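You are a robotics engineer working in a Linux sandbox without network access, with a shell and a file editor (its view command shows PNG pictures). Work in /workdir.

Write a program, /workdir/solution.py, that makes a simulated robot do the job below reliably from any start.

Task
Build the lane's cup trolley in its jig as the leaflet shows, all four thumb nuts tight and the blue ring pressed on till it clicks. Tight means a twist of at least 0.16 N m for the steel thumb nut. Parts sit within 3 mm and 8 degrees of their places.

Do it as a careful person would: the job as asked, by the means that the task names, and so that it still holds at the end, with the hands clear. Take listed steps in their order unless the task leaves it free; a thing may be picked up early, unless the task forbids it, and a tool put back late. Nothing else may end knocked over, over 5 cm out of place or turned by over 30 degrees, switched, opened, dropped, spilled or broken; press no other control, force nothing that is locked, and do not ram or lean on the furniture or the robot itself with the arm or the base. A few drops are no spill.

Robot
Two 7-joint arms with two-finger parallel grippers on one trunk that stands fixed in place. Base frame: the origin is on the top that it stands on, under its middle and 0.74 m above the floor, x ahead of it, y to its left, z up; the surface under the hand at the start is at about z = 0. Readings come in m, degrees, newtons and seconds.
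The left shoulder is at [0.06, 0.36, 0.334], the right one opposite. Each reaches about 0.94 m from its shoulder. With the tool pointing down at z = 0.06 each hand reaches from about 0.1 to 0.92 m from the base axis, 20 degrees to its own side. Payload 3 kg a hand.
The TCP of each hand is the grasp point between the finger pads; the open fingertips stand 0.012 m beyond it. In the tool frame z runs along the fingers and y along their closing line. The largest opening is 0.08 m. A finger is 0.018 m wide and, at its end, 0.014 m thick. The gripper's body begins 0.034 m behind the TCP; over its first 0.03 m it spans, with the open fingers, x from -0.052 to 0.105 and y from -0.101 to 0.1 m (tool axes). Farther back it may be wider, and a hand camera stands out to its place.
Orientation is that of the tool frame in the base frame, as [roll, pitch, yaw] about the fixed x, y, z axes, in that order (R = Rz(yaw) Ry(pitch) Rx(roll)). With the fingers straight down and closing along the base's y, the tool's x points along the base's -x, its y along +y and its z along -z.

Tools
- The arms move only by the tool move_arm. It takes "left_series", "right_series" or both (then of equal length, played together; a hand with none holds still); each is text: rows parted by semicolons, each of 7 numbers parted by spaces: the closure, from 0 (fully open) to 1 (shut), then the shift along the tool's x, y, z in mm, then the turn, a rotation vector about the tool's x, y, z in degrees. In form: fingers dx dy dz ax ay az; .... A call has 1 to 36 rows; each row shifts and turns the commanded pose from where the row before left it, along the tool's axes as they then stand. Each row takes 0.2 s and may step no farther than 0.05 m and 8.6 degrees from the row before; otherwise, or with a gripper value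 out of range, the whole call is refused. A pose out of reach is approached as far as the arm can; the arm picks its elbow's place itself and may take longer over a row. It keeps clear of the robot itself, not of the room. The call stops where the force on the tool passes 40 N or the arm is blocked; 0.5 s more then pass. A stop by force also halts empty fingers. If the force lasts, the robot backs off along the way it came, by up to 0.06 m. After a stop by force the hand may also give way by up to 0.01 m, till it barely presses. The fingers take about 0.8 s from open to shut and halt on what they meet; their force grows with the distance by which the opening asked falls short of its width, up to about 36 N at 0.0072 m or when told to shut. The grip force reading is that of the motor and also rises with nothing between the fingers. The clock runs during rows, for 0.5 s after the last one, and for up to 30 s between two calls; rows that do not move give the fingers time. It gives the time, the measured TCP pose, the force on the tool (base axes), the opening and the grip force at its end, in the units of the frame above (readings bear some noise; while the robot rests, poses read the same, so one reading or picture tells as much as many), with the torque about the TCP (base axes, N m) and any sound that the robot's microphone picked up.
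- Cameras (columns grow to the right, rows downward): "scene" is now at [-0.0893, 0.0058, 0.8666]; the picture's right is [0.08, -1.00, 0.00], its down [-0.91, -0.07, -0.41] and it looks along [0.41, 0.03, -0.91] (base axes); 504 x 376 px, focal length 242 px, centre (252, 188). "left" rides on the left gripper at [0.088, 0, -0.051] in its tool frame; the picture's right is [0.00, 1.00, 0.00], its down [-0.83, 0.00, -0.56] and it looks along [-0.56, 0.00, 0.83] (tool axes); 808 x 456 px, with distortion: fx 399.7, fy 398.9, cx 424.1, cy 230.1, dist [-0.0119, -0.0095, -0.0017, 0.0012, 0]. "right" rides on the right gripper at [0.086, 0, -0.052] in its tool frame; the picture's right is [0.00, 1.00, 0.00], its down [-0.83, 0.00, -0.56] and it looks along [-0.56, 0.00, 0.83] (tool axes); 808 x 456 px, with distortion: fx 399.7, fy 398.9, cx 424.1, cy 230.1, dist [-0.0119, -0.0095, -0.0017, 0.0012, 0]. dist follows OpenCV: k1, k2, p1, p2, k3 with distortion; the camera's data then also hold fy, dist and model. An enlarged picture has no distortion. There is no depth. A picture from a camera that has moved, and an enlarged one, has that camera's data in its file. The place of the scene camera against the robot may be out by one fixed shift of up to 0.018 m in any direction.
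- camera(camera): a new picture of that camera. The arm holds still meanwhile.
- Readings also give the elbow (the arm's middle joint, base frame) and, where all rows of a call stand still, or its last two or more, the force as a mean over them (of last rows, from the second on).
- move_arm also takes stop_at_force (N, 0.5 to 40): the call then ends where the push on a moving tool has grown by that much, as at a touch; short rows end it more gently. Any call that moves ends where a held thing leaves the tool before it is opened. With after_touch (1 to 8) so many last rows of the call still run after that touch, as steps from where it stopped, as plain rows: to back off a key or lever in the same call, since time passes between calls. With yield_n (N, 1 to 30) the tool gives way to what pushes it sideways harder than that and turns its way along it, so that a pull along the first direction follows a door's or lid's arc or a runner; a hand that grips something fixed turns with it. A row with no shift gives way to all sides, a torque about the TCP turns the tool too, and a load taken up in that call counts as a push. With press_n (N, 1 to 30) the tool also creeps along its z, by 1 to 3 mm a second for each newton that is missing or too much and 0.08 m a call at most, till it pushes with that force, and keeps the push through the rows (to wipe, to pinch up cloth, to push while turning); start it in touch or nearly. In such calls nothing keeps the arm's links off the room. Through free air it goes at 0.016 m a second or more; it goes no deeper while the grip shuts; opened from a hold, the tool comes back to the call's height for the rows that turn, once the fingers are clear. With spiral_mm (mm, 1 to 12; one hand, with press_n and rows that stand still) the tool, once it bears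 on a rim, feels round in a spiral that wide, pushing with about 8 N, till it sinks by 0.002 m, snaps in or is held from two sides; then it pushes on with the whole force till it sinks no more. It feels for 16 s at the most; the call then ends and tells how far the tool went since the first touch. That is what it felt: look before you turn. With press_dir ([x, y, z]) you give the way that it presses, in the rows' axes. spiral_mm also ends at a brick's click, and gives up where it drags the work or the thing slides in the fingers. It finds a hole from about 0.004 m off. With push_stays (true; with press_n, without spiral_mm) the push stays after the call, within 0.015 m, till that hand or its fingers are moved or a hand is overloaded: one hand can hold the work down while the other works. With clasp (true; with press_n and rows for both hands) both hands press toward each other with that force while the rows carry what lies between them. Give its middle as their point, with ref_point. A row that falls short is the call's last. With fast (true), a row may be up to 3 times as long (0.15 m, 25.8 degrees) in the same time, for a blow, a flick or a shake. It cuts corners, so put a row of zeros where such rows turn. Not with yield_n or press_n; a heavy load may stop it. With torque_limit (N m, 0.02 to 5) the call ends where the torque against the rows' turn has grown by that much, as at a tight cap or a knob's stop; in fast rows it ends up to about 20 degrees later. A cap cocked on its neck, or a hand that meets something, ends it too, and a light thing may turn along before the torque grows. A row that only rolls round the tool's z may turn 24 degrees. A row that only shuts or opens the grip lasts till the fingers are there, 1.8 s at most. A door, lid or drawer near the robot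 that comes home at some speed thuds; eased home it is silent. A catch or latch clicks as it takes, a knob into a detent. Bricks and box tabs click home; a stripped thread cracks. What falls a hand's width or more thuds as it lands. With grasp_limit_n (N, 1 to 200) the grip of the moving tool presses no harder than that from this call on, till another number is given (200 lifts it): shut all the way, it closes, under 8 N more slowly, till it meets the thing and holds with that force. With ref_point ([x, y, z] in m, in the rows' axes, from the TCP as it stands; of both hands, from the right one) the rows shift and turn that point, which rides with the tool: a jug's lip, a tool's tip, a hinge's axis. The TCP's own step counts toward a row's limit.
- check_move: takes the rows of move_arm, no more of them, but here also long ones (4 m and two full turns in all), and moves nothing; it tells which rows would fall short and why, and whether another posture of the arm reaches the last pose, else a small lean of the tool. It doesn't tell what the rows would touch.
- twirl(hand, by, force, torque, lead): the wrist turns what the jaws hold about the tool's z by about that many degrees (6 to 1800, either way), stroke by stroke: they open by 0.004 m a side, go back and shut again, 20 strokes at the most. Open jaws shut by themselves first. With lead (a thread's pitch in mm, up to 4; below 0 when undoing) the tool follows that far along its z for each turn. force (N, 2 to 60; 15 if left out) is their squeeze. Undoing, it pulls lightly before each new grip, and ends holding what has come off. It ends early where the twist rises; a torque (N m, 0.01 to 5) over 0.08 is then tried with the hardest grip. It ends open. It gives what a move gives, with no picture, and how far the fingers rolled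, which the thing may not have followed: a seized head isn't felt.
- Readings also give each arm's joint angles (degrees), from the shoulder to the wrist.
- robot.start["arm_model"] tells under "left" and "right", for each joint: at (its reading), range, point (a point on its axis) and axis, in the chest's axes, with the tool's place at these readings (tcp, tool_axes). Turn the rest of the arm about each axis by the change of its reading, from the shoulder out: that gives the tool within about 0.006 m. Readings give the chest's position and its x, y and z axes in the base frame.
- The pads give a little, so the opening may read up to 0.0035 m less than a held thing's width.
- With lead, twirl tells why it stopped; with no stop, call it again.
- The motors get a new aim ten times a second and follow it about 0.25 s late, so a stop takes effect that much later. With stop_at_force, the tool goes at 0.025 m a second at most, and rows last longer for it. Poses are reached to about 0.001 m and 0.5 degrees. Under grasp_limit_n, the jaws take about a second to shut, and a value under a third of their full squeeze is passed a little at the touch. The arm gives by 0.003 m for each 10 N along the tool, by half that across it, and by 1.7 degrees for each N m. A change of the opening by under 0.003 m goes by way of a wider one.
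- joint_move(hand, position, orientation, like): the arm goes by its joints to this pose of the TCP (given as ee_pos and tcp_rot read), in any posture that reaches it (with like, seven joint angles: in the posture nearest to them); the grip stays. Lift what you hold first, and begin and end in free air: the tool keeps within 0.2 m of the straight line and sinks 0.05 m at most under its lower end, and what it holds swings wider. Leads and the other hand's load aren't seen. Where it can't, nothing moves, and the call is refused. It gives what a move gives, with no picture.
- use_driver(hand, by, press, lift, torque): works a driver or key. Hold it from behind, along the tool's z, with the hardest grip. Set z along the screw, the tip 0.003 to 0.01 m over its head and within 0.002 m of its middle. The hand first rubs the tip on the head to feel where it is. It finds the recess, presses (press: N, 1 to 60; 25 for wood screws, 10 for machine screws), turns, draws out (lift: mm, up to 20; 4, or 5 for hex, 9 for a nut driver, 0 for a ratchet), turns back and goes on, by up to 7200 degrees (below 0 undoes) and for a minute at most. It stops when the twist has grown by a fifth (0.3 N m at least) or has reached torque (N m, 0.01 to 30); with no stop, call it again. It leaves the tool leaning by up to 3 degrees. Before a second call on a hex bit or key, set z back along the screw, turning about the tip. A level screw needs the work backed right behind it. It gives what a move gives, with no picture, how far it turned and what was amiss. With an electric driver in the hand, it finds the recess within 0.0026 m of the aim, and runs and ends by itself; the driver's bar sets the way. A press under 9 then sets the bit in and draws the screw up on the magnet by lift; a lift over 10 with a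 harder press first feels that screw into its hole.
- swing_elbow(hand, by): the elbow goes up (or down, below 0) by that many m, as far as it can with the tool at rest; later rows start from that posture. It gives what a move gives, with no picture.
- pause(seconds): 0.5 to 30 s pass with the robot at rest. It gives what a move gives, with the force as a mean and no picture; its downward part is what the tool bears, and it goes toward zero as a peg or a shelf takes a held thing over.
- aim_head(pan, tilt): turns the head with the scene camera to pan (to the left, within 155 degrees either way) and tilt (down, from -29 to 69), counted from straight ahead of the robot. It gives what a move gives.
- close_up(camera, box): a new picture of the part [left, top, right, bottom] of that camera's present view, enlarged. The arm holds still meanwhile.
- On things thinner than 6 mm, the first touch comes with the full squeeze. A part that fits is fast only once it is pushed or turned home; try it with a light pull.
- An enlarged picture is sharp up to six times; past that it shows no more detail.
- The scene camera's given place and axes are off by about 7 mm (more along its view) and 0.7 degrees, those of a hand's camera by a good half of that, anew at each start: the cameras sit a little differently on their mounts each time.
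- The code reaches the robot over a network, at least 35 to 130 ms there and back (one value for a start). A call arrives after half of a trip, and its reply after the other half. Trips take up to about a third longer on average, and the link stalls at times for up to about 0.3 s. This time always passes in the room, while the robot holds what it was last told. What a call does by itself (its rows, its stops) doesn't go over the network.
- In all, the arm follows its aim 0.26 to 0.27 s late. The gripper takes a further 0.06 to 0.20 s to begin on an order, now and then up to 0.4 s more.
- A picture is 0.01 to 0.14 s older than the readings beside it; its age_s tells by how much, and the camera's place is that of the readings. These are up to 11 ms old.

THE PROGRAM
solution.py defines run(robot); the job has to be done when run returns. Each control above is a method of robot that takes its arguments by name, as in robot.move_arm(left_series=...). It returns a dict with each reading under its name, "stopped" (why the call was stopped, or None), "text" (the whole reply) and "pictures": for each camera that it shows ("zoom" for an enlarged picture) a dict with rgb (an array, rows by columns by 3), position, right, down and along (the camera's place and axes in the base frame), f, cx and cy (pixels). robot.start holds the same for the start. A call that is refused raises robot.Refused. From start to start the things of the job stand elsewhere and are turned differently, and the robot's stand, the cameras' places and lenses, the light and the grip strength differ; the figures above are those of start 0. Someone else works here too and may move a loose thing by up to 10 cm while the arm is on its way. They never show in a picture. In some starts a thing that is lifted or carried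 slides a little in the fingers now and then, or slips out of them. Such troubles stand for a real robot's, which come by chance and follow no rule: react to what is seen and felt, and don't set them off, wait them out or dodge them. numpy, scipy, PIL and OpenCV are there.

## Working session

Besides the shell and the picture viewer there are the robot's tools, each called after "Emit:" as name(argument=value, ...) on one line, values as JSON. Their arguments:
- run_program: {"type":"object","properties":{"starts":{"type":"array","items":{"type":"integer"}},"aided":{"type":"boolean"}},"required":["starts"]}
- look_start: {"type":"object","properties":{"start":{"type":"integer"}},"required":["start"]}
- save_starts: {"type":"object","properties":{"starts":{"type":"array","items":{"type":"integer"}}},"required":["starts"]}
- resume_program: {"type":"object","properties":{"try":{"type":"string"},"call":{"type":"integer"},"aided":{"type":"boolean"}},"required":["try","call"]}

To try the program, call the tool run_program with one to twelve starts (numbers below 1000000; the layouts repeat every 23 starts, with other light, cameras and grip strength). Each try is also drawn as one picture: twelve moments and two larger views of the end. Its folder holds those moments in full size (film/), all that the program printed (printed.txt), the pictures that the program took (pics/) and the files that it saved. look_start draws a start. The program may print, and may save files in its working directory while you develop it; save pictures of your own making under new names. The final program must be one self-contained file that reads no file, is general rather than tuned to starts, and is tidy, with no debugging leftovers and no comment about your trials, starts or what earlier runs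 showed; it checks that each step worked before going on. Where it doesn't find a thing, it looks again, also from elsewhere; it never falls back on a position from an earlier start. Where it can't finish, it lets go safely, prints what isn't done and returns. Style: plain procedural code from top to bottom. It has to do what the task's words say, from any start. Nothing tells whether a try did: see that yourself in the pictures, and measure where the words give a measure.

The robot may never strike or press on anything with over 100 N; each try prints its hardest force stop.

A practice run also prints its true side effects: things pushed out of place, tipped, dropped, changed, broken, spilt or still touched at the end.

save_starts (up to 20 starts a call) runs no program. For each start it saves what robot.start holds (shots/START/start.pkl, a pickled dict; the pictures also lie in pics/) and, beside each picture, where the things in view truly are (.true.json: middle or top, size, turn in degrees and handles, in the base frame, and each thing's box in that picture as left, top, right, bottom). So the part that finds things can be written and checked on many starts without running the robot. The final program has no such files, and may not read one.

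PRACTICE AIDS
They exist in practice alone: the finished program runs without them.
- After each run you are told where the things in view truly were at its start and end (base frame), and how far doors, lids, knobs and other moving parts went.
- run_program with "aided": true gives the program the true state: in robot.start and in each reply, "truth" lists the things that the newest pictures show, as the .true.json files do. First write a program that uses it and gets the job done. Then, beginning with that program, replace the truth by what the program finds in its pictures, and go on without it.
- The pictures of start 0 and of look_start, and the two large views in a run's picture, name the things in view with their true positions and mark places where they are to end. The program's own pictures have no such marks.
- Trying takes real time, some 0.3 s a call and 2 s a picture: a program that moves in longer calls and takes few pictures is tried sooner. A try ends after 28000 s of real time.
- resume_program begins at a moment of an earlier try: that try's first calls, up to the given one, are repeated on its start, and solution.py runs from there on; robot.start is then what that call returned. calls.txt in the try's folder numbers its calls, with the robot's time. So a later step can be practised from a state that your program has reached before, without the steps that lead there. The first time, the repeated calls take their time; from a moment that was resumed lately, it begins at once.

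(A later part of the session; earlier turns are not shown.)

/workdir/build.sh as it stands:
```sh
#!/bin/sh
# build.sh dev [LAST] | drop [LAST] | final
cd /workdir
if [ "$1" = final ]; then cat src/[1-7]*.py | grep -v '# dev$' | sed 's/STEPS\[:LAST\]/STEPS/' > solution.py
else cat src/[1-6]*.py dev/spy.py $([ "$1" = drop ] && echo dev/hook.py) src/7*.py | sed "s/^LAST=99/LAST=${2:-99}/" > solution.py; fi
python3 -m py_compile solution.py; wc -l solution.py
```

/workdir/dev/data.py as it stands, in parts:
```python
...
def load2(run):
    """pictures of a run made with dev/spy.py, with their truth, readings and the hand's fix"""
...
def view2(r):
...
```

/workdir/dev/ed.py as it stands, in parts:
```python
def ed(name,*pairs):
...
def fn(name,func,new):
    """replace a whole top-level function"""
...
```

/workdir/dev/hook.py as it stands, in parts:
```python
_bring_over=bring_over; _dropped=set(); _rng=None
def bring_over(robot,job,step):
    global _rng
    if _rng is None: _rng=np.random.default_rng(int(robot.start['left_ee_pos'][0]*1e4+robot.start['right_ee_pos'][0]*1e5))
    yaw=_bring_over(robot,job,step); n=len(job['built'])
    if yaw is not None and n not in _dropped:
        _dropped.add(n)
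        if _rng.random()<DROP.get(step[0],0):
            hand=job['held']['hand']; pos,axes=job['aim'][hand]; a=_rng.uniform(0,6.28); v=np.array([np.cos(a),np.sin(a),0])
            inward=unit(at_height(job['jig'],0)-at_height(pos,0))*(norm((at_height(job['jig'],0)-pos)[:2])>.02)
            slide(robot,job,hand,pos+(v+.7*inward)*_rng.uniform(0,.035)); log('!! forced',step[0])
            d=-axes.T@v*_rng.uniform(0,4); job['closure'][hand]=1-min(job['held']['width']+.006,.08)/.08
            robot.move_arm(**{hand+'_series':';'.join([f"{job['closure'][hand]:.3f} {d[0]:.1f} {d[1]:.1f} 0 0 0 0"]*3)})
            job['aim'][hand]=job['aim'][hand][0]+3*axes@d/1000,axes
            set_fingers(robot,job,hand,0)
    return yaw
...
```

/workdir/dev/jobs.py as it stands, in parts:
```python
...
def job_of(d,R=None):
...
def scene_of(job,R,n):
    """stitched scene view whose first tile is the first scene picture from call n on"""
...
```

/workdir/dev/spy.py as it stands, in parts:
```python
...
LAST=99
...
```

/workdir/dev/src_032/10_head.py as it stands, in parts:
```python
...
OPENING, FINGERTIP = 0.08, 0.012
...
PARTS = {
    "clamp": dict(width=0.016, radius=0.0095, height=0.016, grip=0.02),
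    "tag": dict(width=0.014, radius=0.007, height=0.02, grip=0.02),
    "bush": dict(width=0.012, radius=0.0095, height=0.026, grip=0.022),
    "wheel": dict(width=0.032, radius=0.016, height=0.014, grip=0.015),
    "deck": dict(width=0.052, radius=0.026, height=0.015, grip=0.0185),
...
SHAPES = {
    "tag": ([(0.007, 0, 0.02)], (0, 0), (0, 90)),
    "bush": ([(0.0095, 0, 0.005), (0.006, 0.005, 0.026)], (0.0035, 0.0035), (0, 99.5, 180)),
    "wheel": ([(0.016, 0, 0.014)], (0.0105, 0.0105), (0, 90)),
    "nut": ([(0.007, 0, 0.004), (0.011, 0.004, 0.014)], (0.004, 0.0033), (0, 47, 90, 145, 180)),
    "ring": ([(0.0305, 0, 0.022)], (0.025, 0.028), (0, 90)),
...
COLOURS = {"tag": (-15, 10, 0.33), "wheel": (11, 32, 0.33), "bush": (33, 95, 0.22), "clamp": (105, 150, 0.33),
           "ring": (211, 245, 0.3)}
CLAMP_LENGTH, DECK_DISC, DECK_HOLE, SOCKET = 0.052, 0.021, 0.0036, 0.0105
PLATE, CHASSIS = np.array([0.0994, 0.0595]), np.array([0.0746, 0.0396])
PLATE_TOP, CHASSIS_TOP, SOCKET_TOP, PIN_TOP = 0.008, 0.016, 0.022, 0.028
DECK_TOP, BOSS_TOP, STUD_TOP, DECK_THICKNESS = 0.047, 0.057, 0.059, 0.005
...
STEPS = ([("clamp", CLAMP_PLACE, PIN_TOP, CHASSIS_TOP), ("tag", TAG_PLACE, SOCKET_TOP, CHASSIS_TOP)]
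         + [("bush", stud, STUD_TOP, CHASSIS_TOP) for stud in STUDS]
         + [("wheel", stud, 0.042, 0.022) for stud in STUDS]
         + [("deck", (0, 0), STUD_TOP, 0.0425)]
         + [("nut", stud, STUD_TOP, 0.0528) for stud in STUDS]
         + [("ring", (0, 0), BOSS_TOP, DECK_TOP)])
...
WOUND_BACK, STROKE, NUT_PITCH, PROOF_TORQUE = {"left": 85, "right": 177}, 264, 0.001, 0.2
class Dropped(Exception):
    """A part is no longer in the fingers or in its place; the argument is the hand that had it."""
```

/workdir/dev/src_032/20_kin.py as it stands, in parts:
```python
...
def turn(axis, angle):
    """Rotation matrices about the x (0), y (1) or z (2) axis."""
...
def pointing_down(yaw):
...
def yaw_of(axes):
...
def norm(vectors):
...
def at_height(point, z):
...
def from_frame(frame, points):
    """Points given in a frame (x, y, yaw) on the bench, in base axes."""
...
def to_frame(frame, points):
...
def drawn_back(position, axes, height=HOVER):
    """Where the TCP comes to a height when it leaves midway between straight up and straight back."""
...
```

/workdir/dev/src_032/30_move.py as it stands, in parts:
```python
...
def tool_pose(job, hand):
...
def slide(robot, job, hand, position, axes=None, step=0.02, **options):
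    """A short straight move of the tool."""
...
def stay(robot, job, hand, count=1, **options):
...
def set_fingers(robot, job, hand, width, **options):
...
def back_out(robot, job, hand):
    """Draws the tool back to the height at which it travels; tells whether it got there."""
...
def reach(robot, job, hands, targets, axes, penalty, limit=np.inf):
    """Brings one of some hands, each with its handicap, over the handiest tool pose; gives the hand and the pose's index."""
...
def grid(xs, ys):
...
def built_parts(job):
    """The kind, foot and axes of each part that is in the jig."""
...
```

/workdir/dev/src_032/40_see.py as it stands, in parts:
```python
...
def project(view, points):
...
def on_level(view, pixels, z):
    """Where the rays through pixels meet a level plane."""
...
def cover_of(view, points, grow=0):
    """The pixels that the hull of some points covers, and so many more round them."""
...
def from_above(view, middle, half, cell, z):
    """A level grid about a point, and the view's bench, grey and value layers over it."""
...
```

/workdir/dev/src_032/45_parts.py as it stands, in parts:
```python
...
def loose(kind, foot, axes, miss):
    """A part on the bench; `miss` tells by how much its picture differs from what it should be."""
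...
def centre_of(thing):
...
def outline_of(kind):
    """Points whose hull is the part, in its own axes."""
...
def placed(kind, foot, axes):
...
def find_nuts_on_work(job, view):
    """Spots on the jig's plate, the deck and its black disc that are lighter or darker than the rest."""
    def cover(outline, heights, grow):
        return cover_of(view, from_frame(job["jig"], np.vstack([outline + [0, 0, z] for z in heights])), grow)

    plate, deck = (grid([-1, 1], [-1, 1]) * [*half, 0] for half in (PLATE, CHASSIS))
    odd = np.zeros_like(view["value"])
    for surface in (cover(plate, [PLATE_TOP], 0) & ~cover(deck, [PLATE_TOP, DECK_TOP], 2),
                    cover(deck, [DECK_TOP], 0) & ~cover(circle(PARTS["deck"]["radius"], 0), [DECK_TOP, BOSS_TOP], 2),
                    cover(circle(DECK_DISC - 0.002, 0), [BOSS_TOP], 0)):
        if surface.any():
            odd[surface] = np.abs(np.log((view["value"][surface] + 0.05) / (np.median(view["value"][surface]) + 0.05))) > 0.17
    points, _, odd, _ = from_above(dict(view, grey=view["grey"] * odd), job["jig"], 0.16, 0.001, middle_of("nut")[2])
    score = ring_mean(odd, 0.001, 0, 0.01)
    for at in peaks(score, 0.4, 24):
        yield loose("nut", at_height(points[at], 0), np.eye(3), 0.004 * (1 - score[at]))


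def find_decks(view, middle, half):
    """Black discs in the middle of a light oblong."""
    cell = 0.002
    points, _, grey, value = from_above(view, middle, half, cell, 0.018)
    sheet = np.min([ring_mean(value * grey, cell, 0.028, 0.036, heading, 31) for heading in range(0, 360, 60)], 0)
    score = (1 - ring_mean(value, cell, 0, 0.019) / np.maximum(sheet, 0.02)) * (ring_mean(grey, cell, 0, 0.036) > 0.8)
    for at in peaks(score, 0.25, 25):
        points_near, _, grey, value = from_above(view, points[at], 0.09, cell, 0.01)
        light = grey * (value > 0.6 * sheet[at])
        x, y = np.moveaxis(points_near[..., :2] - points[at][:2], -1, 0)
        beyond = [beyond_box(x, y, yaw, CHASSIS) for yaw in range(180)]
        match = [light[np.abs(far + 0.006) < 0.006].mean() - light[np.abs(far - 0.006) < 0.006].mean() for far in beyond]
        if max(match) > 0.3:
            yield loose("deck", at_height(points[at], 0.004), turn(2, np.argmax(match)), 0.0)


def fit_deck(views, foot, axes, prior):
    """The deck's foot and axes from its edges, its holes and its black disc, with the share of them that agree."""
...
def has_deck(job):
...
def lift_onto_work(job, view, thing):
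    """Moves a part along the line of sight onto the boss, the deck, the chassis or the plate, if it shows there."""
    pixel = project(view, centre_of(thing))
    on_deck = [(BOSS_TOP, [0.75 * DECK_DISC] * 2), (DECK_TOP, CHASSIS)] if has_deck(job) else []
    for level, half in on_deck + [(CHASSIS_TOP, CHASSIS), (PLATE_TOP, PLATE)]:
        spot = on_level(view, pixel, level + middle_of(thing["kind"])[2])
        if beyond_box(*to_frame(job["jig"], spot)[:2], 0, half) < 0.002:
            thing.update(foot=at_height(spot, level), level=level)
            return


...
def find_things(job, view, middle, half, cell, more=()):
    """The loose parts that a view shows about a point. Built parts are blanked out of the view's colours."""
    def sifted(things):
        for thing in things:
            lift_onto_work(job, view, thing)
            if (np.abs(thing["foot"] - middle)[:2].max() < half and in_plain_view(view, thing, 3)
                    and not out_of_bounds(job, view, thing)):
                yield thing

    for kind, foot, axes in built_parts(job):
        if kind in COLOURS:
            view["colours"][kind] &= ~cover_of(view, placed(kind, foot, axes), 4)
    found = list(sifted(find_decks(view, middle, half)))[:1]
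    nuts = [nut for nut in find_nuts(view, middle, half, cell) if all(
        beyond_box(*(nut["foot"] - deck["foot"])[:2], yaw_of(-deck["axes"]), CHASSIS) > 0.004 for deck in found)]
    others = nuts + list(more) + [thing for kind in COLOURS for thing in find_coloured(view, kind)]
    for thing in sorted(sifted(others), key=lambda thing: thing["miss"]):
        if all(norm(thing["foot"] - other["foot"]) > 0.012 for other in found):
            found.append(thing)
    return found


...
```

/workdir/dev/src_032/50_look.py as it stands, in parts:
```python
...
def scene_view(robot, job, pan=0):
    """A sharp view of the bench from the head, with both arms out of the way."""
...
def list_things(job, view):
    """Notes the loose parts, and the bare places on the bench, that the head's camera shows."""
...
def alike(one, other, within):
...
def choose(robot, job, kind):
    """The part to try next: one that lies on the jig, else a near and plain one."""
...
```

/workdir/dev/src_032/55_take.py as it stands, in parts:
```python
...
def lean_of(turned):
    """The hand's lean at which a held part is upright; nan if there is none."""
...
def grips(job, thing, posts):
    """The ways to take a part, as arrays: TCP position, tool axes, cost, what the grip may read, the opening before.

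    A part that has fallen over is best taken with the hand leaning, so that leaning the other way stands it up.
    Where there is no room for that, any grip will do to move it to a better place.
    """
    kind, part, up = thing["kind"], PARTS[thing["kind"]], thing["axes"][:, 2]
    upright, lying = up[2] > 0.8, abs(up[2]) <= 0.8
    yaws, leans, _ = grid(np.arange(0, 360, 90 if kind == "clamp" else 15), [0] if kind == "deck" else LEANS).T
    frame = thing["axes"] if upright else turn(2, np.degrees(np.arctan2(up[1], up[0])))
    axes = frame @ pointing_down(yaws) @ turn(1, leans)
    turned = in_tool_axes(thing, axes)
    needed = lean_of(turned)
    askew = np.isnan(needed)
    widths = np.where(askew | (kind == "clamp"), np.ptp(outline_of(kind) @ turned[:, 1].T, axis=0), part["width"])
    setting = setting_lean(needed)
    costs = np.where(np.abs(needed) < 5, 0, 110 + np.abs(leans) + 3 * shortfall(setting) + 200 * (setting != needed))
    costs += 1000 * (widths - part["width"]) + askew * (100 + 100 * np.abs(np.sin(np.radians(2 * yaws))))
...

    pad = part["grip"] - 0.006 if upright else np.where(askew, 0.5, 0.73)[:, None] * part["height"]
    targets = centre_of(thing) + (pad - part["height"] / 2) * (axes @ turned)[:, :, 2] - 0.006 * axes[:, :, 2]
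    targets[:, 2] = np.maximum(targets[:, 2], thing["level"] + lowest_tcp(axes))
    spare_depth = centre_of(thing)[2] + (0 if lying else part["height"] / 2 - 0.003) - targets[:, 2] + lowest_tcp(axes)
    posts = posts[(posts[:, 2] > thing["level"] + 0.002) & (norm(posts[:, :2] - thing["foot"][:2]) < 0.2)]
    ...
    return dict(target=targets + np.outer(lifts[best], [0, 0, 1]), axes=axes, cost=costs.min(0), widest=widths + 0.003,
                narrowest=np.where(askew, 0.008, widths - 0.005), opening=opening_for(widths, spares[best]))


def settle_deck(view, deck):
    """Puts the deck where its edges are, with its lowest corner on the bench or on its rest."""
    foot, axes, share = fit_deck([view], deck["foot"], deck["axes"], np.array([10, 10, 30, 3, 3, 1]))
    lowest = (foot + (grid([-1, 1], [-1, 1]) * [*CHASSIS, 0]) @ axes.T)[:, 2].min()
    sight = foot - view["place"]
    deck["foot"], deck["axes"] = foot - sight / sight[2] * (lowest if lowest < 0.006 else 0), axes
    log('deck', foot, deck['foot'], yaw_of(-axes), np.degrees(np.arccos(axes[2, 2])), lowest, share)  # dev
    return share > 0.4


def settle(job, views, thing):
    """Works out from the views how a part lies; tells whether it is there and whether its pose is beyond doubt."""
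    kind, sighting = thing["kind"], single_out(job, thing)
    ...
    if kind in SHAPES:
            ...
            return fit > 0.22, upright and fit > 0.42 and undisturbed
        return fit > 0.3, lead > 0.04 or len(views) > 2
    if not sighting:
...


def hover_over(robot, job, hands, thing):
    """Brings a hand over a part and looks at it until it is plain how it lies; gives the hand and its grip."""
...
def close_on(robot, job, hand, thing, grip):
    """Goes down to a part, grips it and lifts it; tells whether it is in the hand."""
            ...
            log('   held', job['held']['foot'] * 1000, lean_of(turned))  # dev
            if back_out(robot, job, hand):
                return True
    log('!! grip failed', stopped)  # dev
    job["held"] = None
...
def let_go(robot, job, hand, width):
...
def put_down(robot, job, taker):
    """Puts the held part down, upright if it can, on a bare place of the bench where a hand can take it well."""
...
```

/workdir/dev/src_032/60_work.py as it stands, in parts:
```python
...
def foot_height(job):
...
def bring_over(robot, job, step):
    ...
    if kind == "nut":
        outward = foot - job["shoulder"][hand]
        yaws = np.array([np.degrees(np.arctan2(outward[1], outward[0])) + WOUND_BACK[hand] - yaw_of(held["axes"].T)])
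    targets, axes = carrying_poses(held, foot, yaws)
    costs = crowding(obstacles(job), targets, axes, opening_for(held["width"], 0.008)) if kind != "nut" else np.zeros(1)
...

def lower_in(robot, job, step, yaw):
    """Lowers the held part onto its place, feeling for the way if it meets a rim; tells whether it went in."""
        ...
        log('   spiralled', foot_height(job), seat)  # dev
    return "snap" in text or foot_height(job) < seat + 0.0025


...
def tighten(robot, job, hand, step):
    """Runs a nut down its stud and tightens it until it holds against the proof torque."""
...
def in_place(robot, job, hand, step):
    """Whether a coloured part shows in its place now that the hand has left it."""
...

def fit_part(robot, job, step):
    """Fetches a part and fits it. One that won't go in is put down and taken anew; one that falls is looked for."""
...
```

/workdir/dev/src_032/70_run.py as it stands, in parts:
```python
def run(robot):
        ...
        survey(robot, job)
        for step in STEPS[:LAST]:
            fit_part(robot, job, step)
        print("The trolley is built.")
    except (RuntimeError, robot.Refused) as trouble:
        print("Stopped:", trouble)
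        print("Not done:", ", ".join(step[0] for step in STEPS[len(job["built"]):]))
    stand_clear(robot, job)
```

View /tmp/v.png

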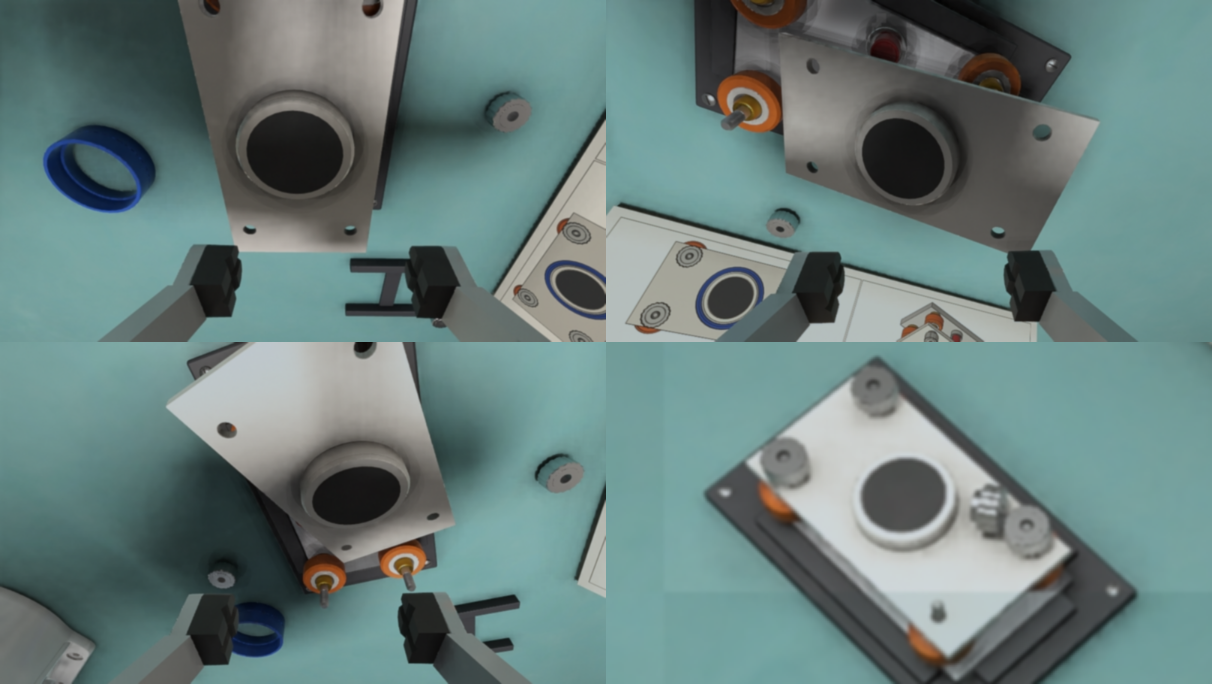

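```bash
cd /workdir; cat > /tmp/p.py <<'E'
exec(open('dev/ed.py').read())
ed('45','''    points, _, odd, _ = from_above(dict(view''','''    for kind, foot, axes in built_parts(job):
        odd[cover_of(view, placed(kind, foot, axes), 1) & (kind == "nut")] = 0
    points, _, odd, _ = from_above(dict(view''',
'''def find_decks(view, middle, half):
    """Black discs in the middle of a light oblong."""
    cell = 0.002
    points, _, grey, value = from_above(view, middle, half, cell, 0.018)
''','''def find_decks(view, middle, half, level):
    """Black discs in the middle of a light oblong, of the size that a deck has on this level."""
    cell = 0.002
    points, _, grey, value = from_above(view, middle, half, cell, level + 0.018)
''','from_above(view, points[at], 0.09, cell, 0.01)','from_above(view, points[at], 0.09, cell, level + 0.01)',
'''            yield loose("deck", at_height(points[at], 0.004), turn(2, np.argmax(match)), 0.0)
''','''            disc = on_level(view, project(view, points[at]), 0.018)
            yield loose("deck", at_height(disc, 0.004), turn(2, np.argmax(match)), 0.0)
''','''    """Moves a part along the line of sight onto the boss, the deck, the chassis or the plate, if it shows there."""
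    pixel = project(view, centre_of(thing))
    on_deck = [(BOSS_TOP, [0.75 * DECK_DISC] * 2), (DECK_TOP, CHASSIS)] if has_deck(job) else []
    for level, half in on_deck + [(CHASSIS_TOP, CHASSIS), (PLATE_TOP, PLATE)]:
''','''    """Moves a part along the line of sight onto the work or the jig's plate, if it shows there."""
    pixel, levels = project(view, centre_of(thing)), [(CHASSIS_TOP, CHASSIS), (PLATE_TOP, PLATE)]
    if has_deck(job):
        levels = [(BOSS_TOP, [0.75 * DECK_DISC] * 2), (DECK_TOP, CHASSIS)] + levels
    elif thing["kind"] == "deck":
        levels = [(STUD_TOP, PLATE)]
    for level, half in levels:
''','''    found = list(sifted(find_decks(view, middle, half)))[:1]
''','''    levels = (0, DECK_TOP) if "deck" in job["upset"] else (0,)
    found = list(sifted(deck for level in levels for deck in find_decks(view, middle, half, level)))[:1]
''')
fn('55','settle_deck','''def settle_deck(view, deck):
    """Puts the deck where its edges are, with its lowest corner on the bench unless it lies on something."""
    tilts = [np.eye(3)] + [turn(axis, angle) for axis in (0, 1) for angle in (-18, 18) if deck["level"] > 0]
    fits = [fit_deck([view], deck["foot"], deck["axes"] @ tilt, np.array([10, 10, 30, 3, 3, 1])) for tilt in tilts]
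    foot, axes, share = max(fits, key=lambda fit: fit[2])
    lowest = (foot + (grid([-1, 1], [-1, 1]) * [*CHASSIS, 0]) @ axes.T)[:, 2].min()
    sight = foot - view["place"]
    deck["foot"], deck["axes"] = foot - sight / sight[2] * (lowest if lowest < 0.006 else 0), axes
    deck["level"] = min(deck["level"], deck["foot"][2])
    log('deck', foot, deck['foot'], yaw_of(-axes), np.degrees(np.arccos(axes[2, 2])), lowest, share)  # dev
    return share > 0.4
''')
ed('55','return fit > 0.3, lead > 0.04','return fit > (0.33 if thing["level"] > 0.006 else 0.39), lead > 0.04',
'''    upright, lying = up[2] > 0.8, abs(up[2]) <= 0.8
''','''    upright, inverted = up[2] > 0.8, up[2] < -0.8
''','''    widths = np.where(askew | (kind == "clamp"), np.ptp(outline_of(kind) @ turned[:, 1].T, axis=0), part["width"])
''','''    spans = np.ptp(outline_of(kind) @ turned[:, 1].T, axis=0)
    widths = np.where(askew | inverted | (kind == "clamp"), spans, part["width"])
''','''    pad = part["grip"] - 0.006 if upright else np.where(askew, 0.5, 0.73)[:, None] * part["height"]
''','''    pad = np.where(askew, 0.5, 0.73)[:, None] * part["height"]
    if upright or inverted:
        pad = part["grip"] - 0.006 if upright else np.mean(max(SHAPES[kind][0])[1:])
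''','''(0 if lying else part["height"] / 2 - 0.003) - targets''','''(upright or inverted) * (part["height"] / 2 - 0.003) - targets''',
'narrowest=np.where(askew, 0.008,','narrowest=np.where(askew | inverted, 0.008,',
'''            if back_out(robot, job, hand):
                return True
''','''            stuck = slide(robot, job, hand, drawn_back(position, axes, position[2] + 0.008), step=0.004, stop_at_force=12)
            if not stuck["stopped"] and back_out(robot, job, hand):
                return True
''')
fn('55','take','''def stud_under(job, thing):
    """The step of a nut that has fallen upright onto a free stud; else None."""
    if thing["kind"] == "nut" and thing["axes"][2, 2] > 0.99 and thing["level"] > CHASSIS_TOP:
        for step in STEPS:
            if step[0] == "nut" and norm(to_frame(job["jig"], thing["foot"])[:2] - step[1]) < 0.005:
                return step


def take(robot, job, hands, kind):
    """Picks a part up with one of some hands, each with its handicap. A nut on a stud is left there; gives its step."""
    for _ in range(12):
        thing = choose(robot, job, kind)
        job["last seen"] = thing["foot"]
        hand, grip = hover_over(robot, job, hands, thing)
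        if hand and (stud_under(job, thing) or close_on(robot, job, hand, thing, grip)):
            job["misses"] = [miss for miss in job["misses"] if not alike(miss, thing, 0.015)]
            return stud_under(job, thing)
        log('!! miss', kind, hand)  # dev
        job["misses"].append(dict(thing, closing=grip["axes"][:, 1] if hand else np.zeros(3)))
        if hand:
            job["things"].append(thing)
    raise RuntimeError(f"the {kind} can't be picked up")
''')
ed('60','def bring_over(','''def wound_back(job, hand, step):
    """The yaw at which a hand begins its strokes on a nut."""
    outward = from_frame(job["chassis"][hand], (*step[1], 0)) - job["shoulder"][hand]
    return np.degrees(np.arctan2(outward[1], outward[0])) + WOUND_BACK[hand]


def bring_over(''','''        outward = foot - job["shoulder"][hand]
        yaws = np.array([np.degrees(np.arctan2(outward[1], outward[0])) + WOUND_BACK[hand] - yaw_of(held["axes"].T)])
''','''        yaws = np.array([wound_back(job, hand, step) - yaw_of(held["axes"].T)])
''','''    return "snap" in text or foot_height(job) < seat + 0.0025
''','''    return "snap" in text or (press_ring(robot, job, hand) if kind == "ring" else foot_height(job) < seat + 0.0025)
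''','def lower_in(','''def press_ring(robot, job, hand):
    """Lets go of a ring that has not clicked and presses on its rim with the fingertips; raises Dropped if in vain."""
    let_go(robot, job, hand, PARTS["ring"]["width"])
    rim = from_frame(job["chassis"][hand], (0, 0, DECK_TOP + PARTS["ring"]["height"] + FINGERTIP))
    set_fingers(robot, job, hand, PARTS["ring"]["width"] - 0.014)
    slide(robot, job, hand, rim + [0, 0, 0.025], pointing_down(yaw_of(job["aim"][hand][1])))
    text = slide(robot, job, hand, rim - [0, 0, 0.003], step=0.004, stop_at_force=6)["text"]
    text += stay(robot, job, hand, 15, press_n=28)["text"]
    job["aim"][hand] = tool_pose(job, hand)
    log('   pressed', job["aim"][hand][0][2] - rim[2], 'snap' in text)  # dev
    home = "snap" in text or abs(job["aim"][hand][0][2] - rim[2]) < 0.0015
    back_out(robot, job, hand)
    if not home:
        raise Dropped(hand)
    return True


def lower_in(''')
fn('60','fit_part','''def tighten_fallen(robot, job, step):
    """Tightens a nut that has fallen onto its stud."""
    hand = job["hands"][0]
    target = from_frame(job["chassis"][hand], (*step[1], step[3] + PARTS["nut"]["grip"]))
    if not reach(robot, job, {hand: 0}, target, pointing_down([wound_back(job, hand, step)]), np.zeros(1))[0]:
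        raise RuntimeError("a nut on its stud is out of reach")
    tighten(robot, job, hand, step)
    let_go(robot, job, hand, PARTS["nut"]["width"])


def fit_part(robot, job, step):
    """Fetches a part and fits it; gives the step that is done.

    A part that won't go in is put down and taken anew, and one that falls is looked for.
    """
    kind = step[0]
    hands = dict(zip(job["hands"], (0, 150 if kind == "nut" else 25)))
    for _ in range(10):
        try:
            fallen = take(robot, job, hands, kind)
            if fallen:
                log('!! on its stud')  # dev
                tighten_fallen(robot, job, fallen)
                return fallen
            hand, width = job["held"]["hand"], job["held"]["width"]
            yaw = bring_over(robot, job, step)
            if yaw is not None and lower_in(robot, job, step, yaw):
                if kind == "nut":
                    tighten(robot, job, hand, step)
                let_go(robot, job, hand, width)
                if kind in COLOURS and not in_place(robot, job, hand, step):
                    raise Dropped(hand)
                return step
            log('!! not in' if yaw is not None else '   hand over')  # dev
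            if yaw is not None:
                job["upset"].add(kind)
            elif abs(lean_of(job["held"]["axes"])) < 5:
                hands[hand] += 100
            back_out(robot, job, hand)
            put_down(robot, job, min(hands, key=hands.get))
        except Dropped as drop:
            log('!! dropped')  # dev
            job["upset"].add(kind)
            let_go(robot, job, drop.args[0], PARTS[kind]["width"])
            list_things(job, scene_view(robot, job))
    raise RuntimeError(f"the {kind} won't go in")
''')
ed('70','''        for step in STEPS[:LAST]:
            fit_part(robot, job, step)
''','''        for step in STEPS[:LAST]:
            while step not in job["built"]:
                job["built"].append(fit_part(robot, job, step))
''','step[0] for step in STEPS[len(job["built"]):])','step[0] for step in STEPS if step not in job["built"])')
E
python3 /tmp/p.py; ./build.sh drop; cat > /tmp/e.py <<'E'
exec(open('dev/jobs.py').read())
log=print
for s,n0,ns in ((24,385,(401,)),(31,295,(311,363,367))):
    d=f'runs/032_start{s}'; RR=load2(d); R={r['n']:r for r in RR}; job=job_of(d,RR); job['built']=STEPS[:10]; job['upset']={'deck'}
    v,T=scene_of(job,RR,n0); list_things(job,v); print([(t['centre'],t['yaw'],t['tilt']) for t in T if t['kind']=='deck'][:1])
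    for n in ns:
        v=view2(R[n]); D=[t for t in find_things(job,v,on_level(v,v['centre'],0),.14,.0005) if t['kind']=='deck']; print(n,[t['foot'] for t in D])
        if D: settle_deck(v,D[0]); print('   centre',centre_of(D[0]))
E
python3 /tmp/e.py | cut -c1-200
```

```text
1732 solution.py
things [('deck', [0.371, -0.132, 0.059], 0.0), ('nut', [0.225, -0.052, 0.0], 0.0), ('nut', [0.47, -0.048, 0.0], 0.0), ('nut', [0.65, -0.205, 0.0], 0.1), ('nut', [0.652, -0.335, 0.0], 0.2), ('ring', [0
[([0.373, -0.135, 0.067], -45.0, 0)]
401 [array([ 0.3767, -0.1411,  0.059 ])]
deck [ 0.3734 -0.1359  0.06  ] [ 0.3734 -0.1359  0.06  ] 135.04375742563582 0.13135296802810342 0.059844934433475834 0.819672131147541
   centre [ 0.3734 -0.1359  0.0675]
things [('deck', [0.384, 0.134, 0.059], 0.0), ('nut', [0.445, 0.001, 0.0], 0.0), ('nut', [0.247, 0.172, 0.0], 0.1), ('nut', [0.127, 0.177, 0.0], 0.2), ('nut', [0.049, 0.162, 0.0], 0.5), ('ring', [0.18
[([0.394, 0.139, 0.058], 59.0, 19)]
311 [array([0.3873, 0.1434, 0.059 ])]
deck [0.3862 0.1424 0.0612] [0.3862 0.1424 0.0612] 41.91000786890443 2.2654950321836576 0.059308826889295896 0.2549019607843137
   centre [0.3864 0.1422 0.0687]
363 [array([0.3935, 0.1346, 0.059 ])]
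deck [0.3964 0.1403 0.0514] [0.3964 0.1403 0.0514] 58.29608053532548 18.805887998473263 0.025167236809002104 0.780952380952381
   centre [0.3947 0.1385 0.0585]
367 [array([0.3975, 0.1437, 0.059 ])]
deck [0.3966 0.1409 0.0516] [0.3966 0.1409 0.0516] 58.39908634809768 18.684121185661773 0.025451287438466794 0.7819148936170213
   centre [0.3949 0.1392 0.0587]
```

```bash
cd /workdir; ls; wc -l src/*; cat build.sh
```

```text
__pycache__
build.sh
dev
log.txt
pics
runs
shots
solution.py
src
start0
   96 src/10_head.py
  224 src/20_kin.py
  183 src/30_move.py
  241 src/40_see.py
  319 src/45_parts.py
  156 src/50_look.py
  241 src/55_take.py
  201 src/60_work.py
   20 src/70_run.py
 1681 total
#!/bin/sh
# build.sh dev [LAST] | drop [LAST] | final
cd /workdir
if [ "$1" = final ]; then cat src/[1-7]*.py | grep -v '# dev$' | sed 's/STEPS\[:LAST\]/STEPS/' > solution.py
else cat src/[1-6]*.py dev/spy.py $([ "$1" = drop ] && echo dev/hook.py) src/7*.py | sed "s/^LAST=99/LAST=${2:-99}/" > solution.py; fi
python3 -m py_compile solution.py; wc -l solution.py
```

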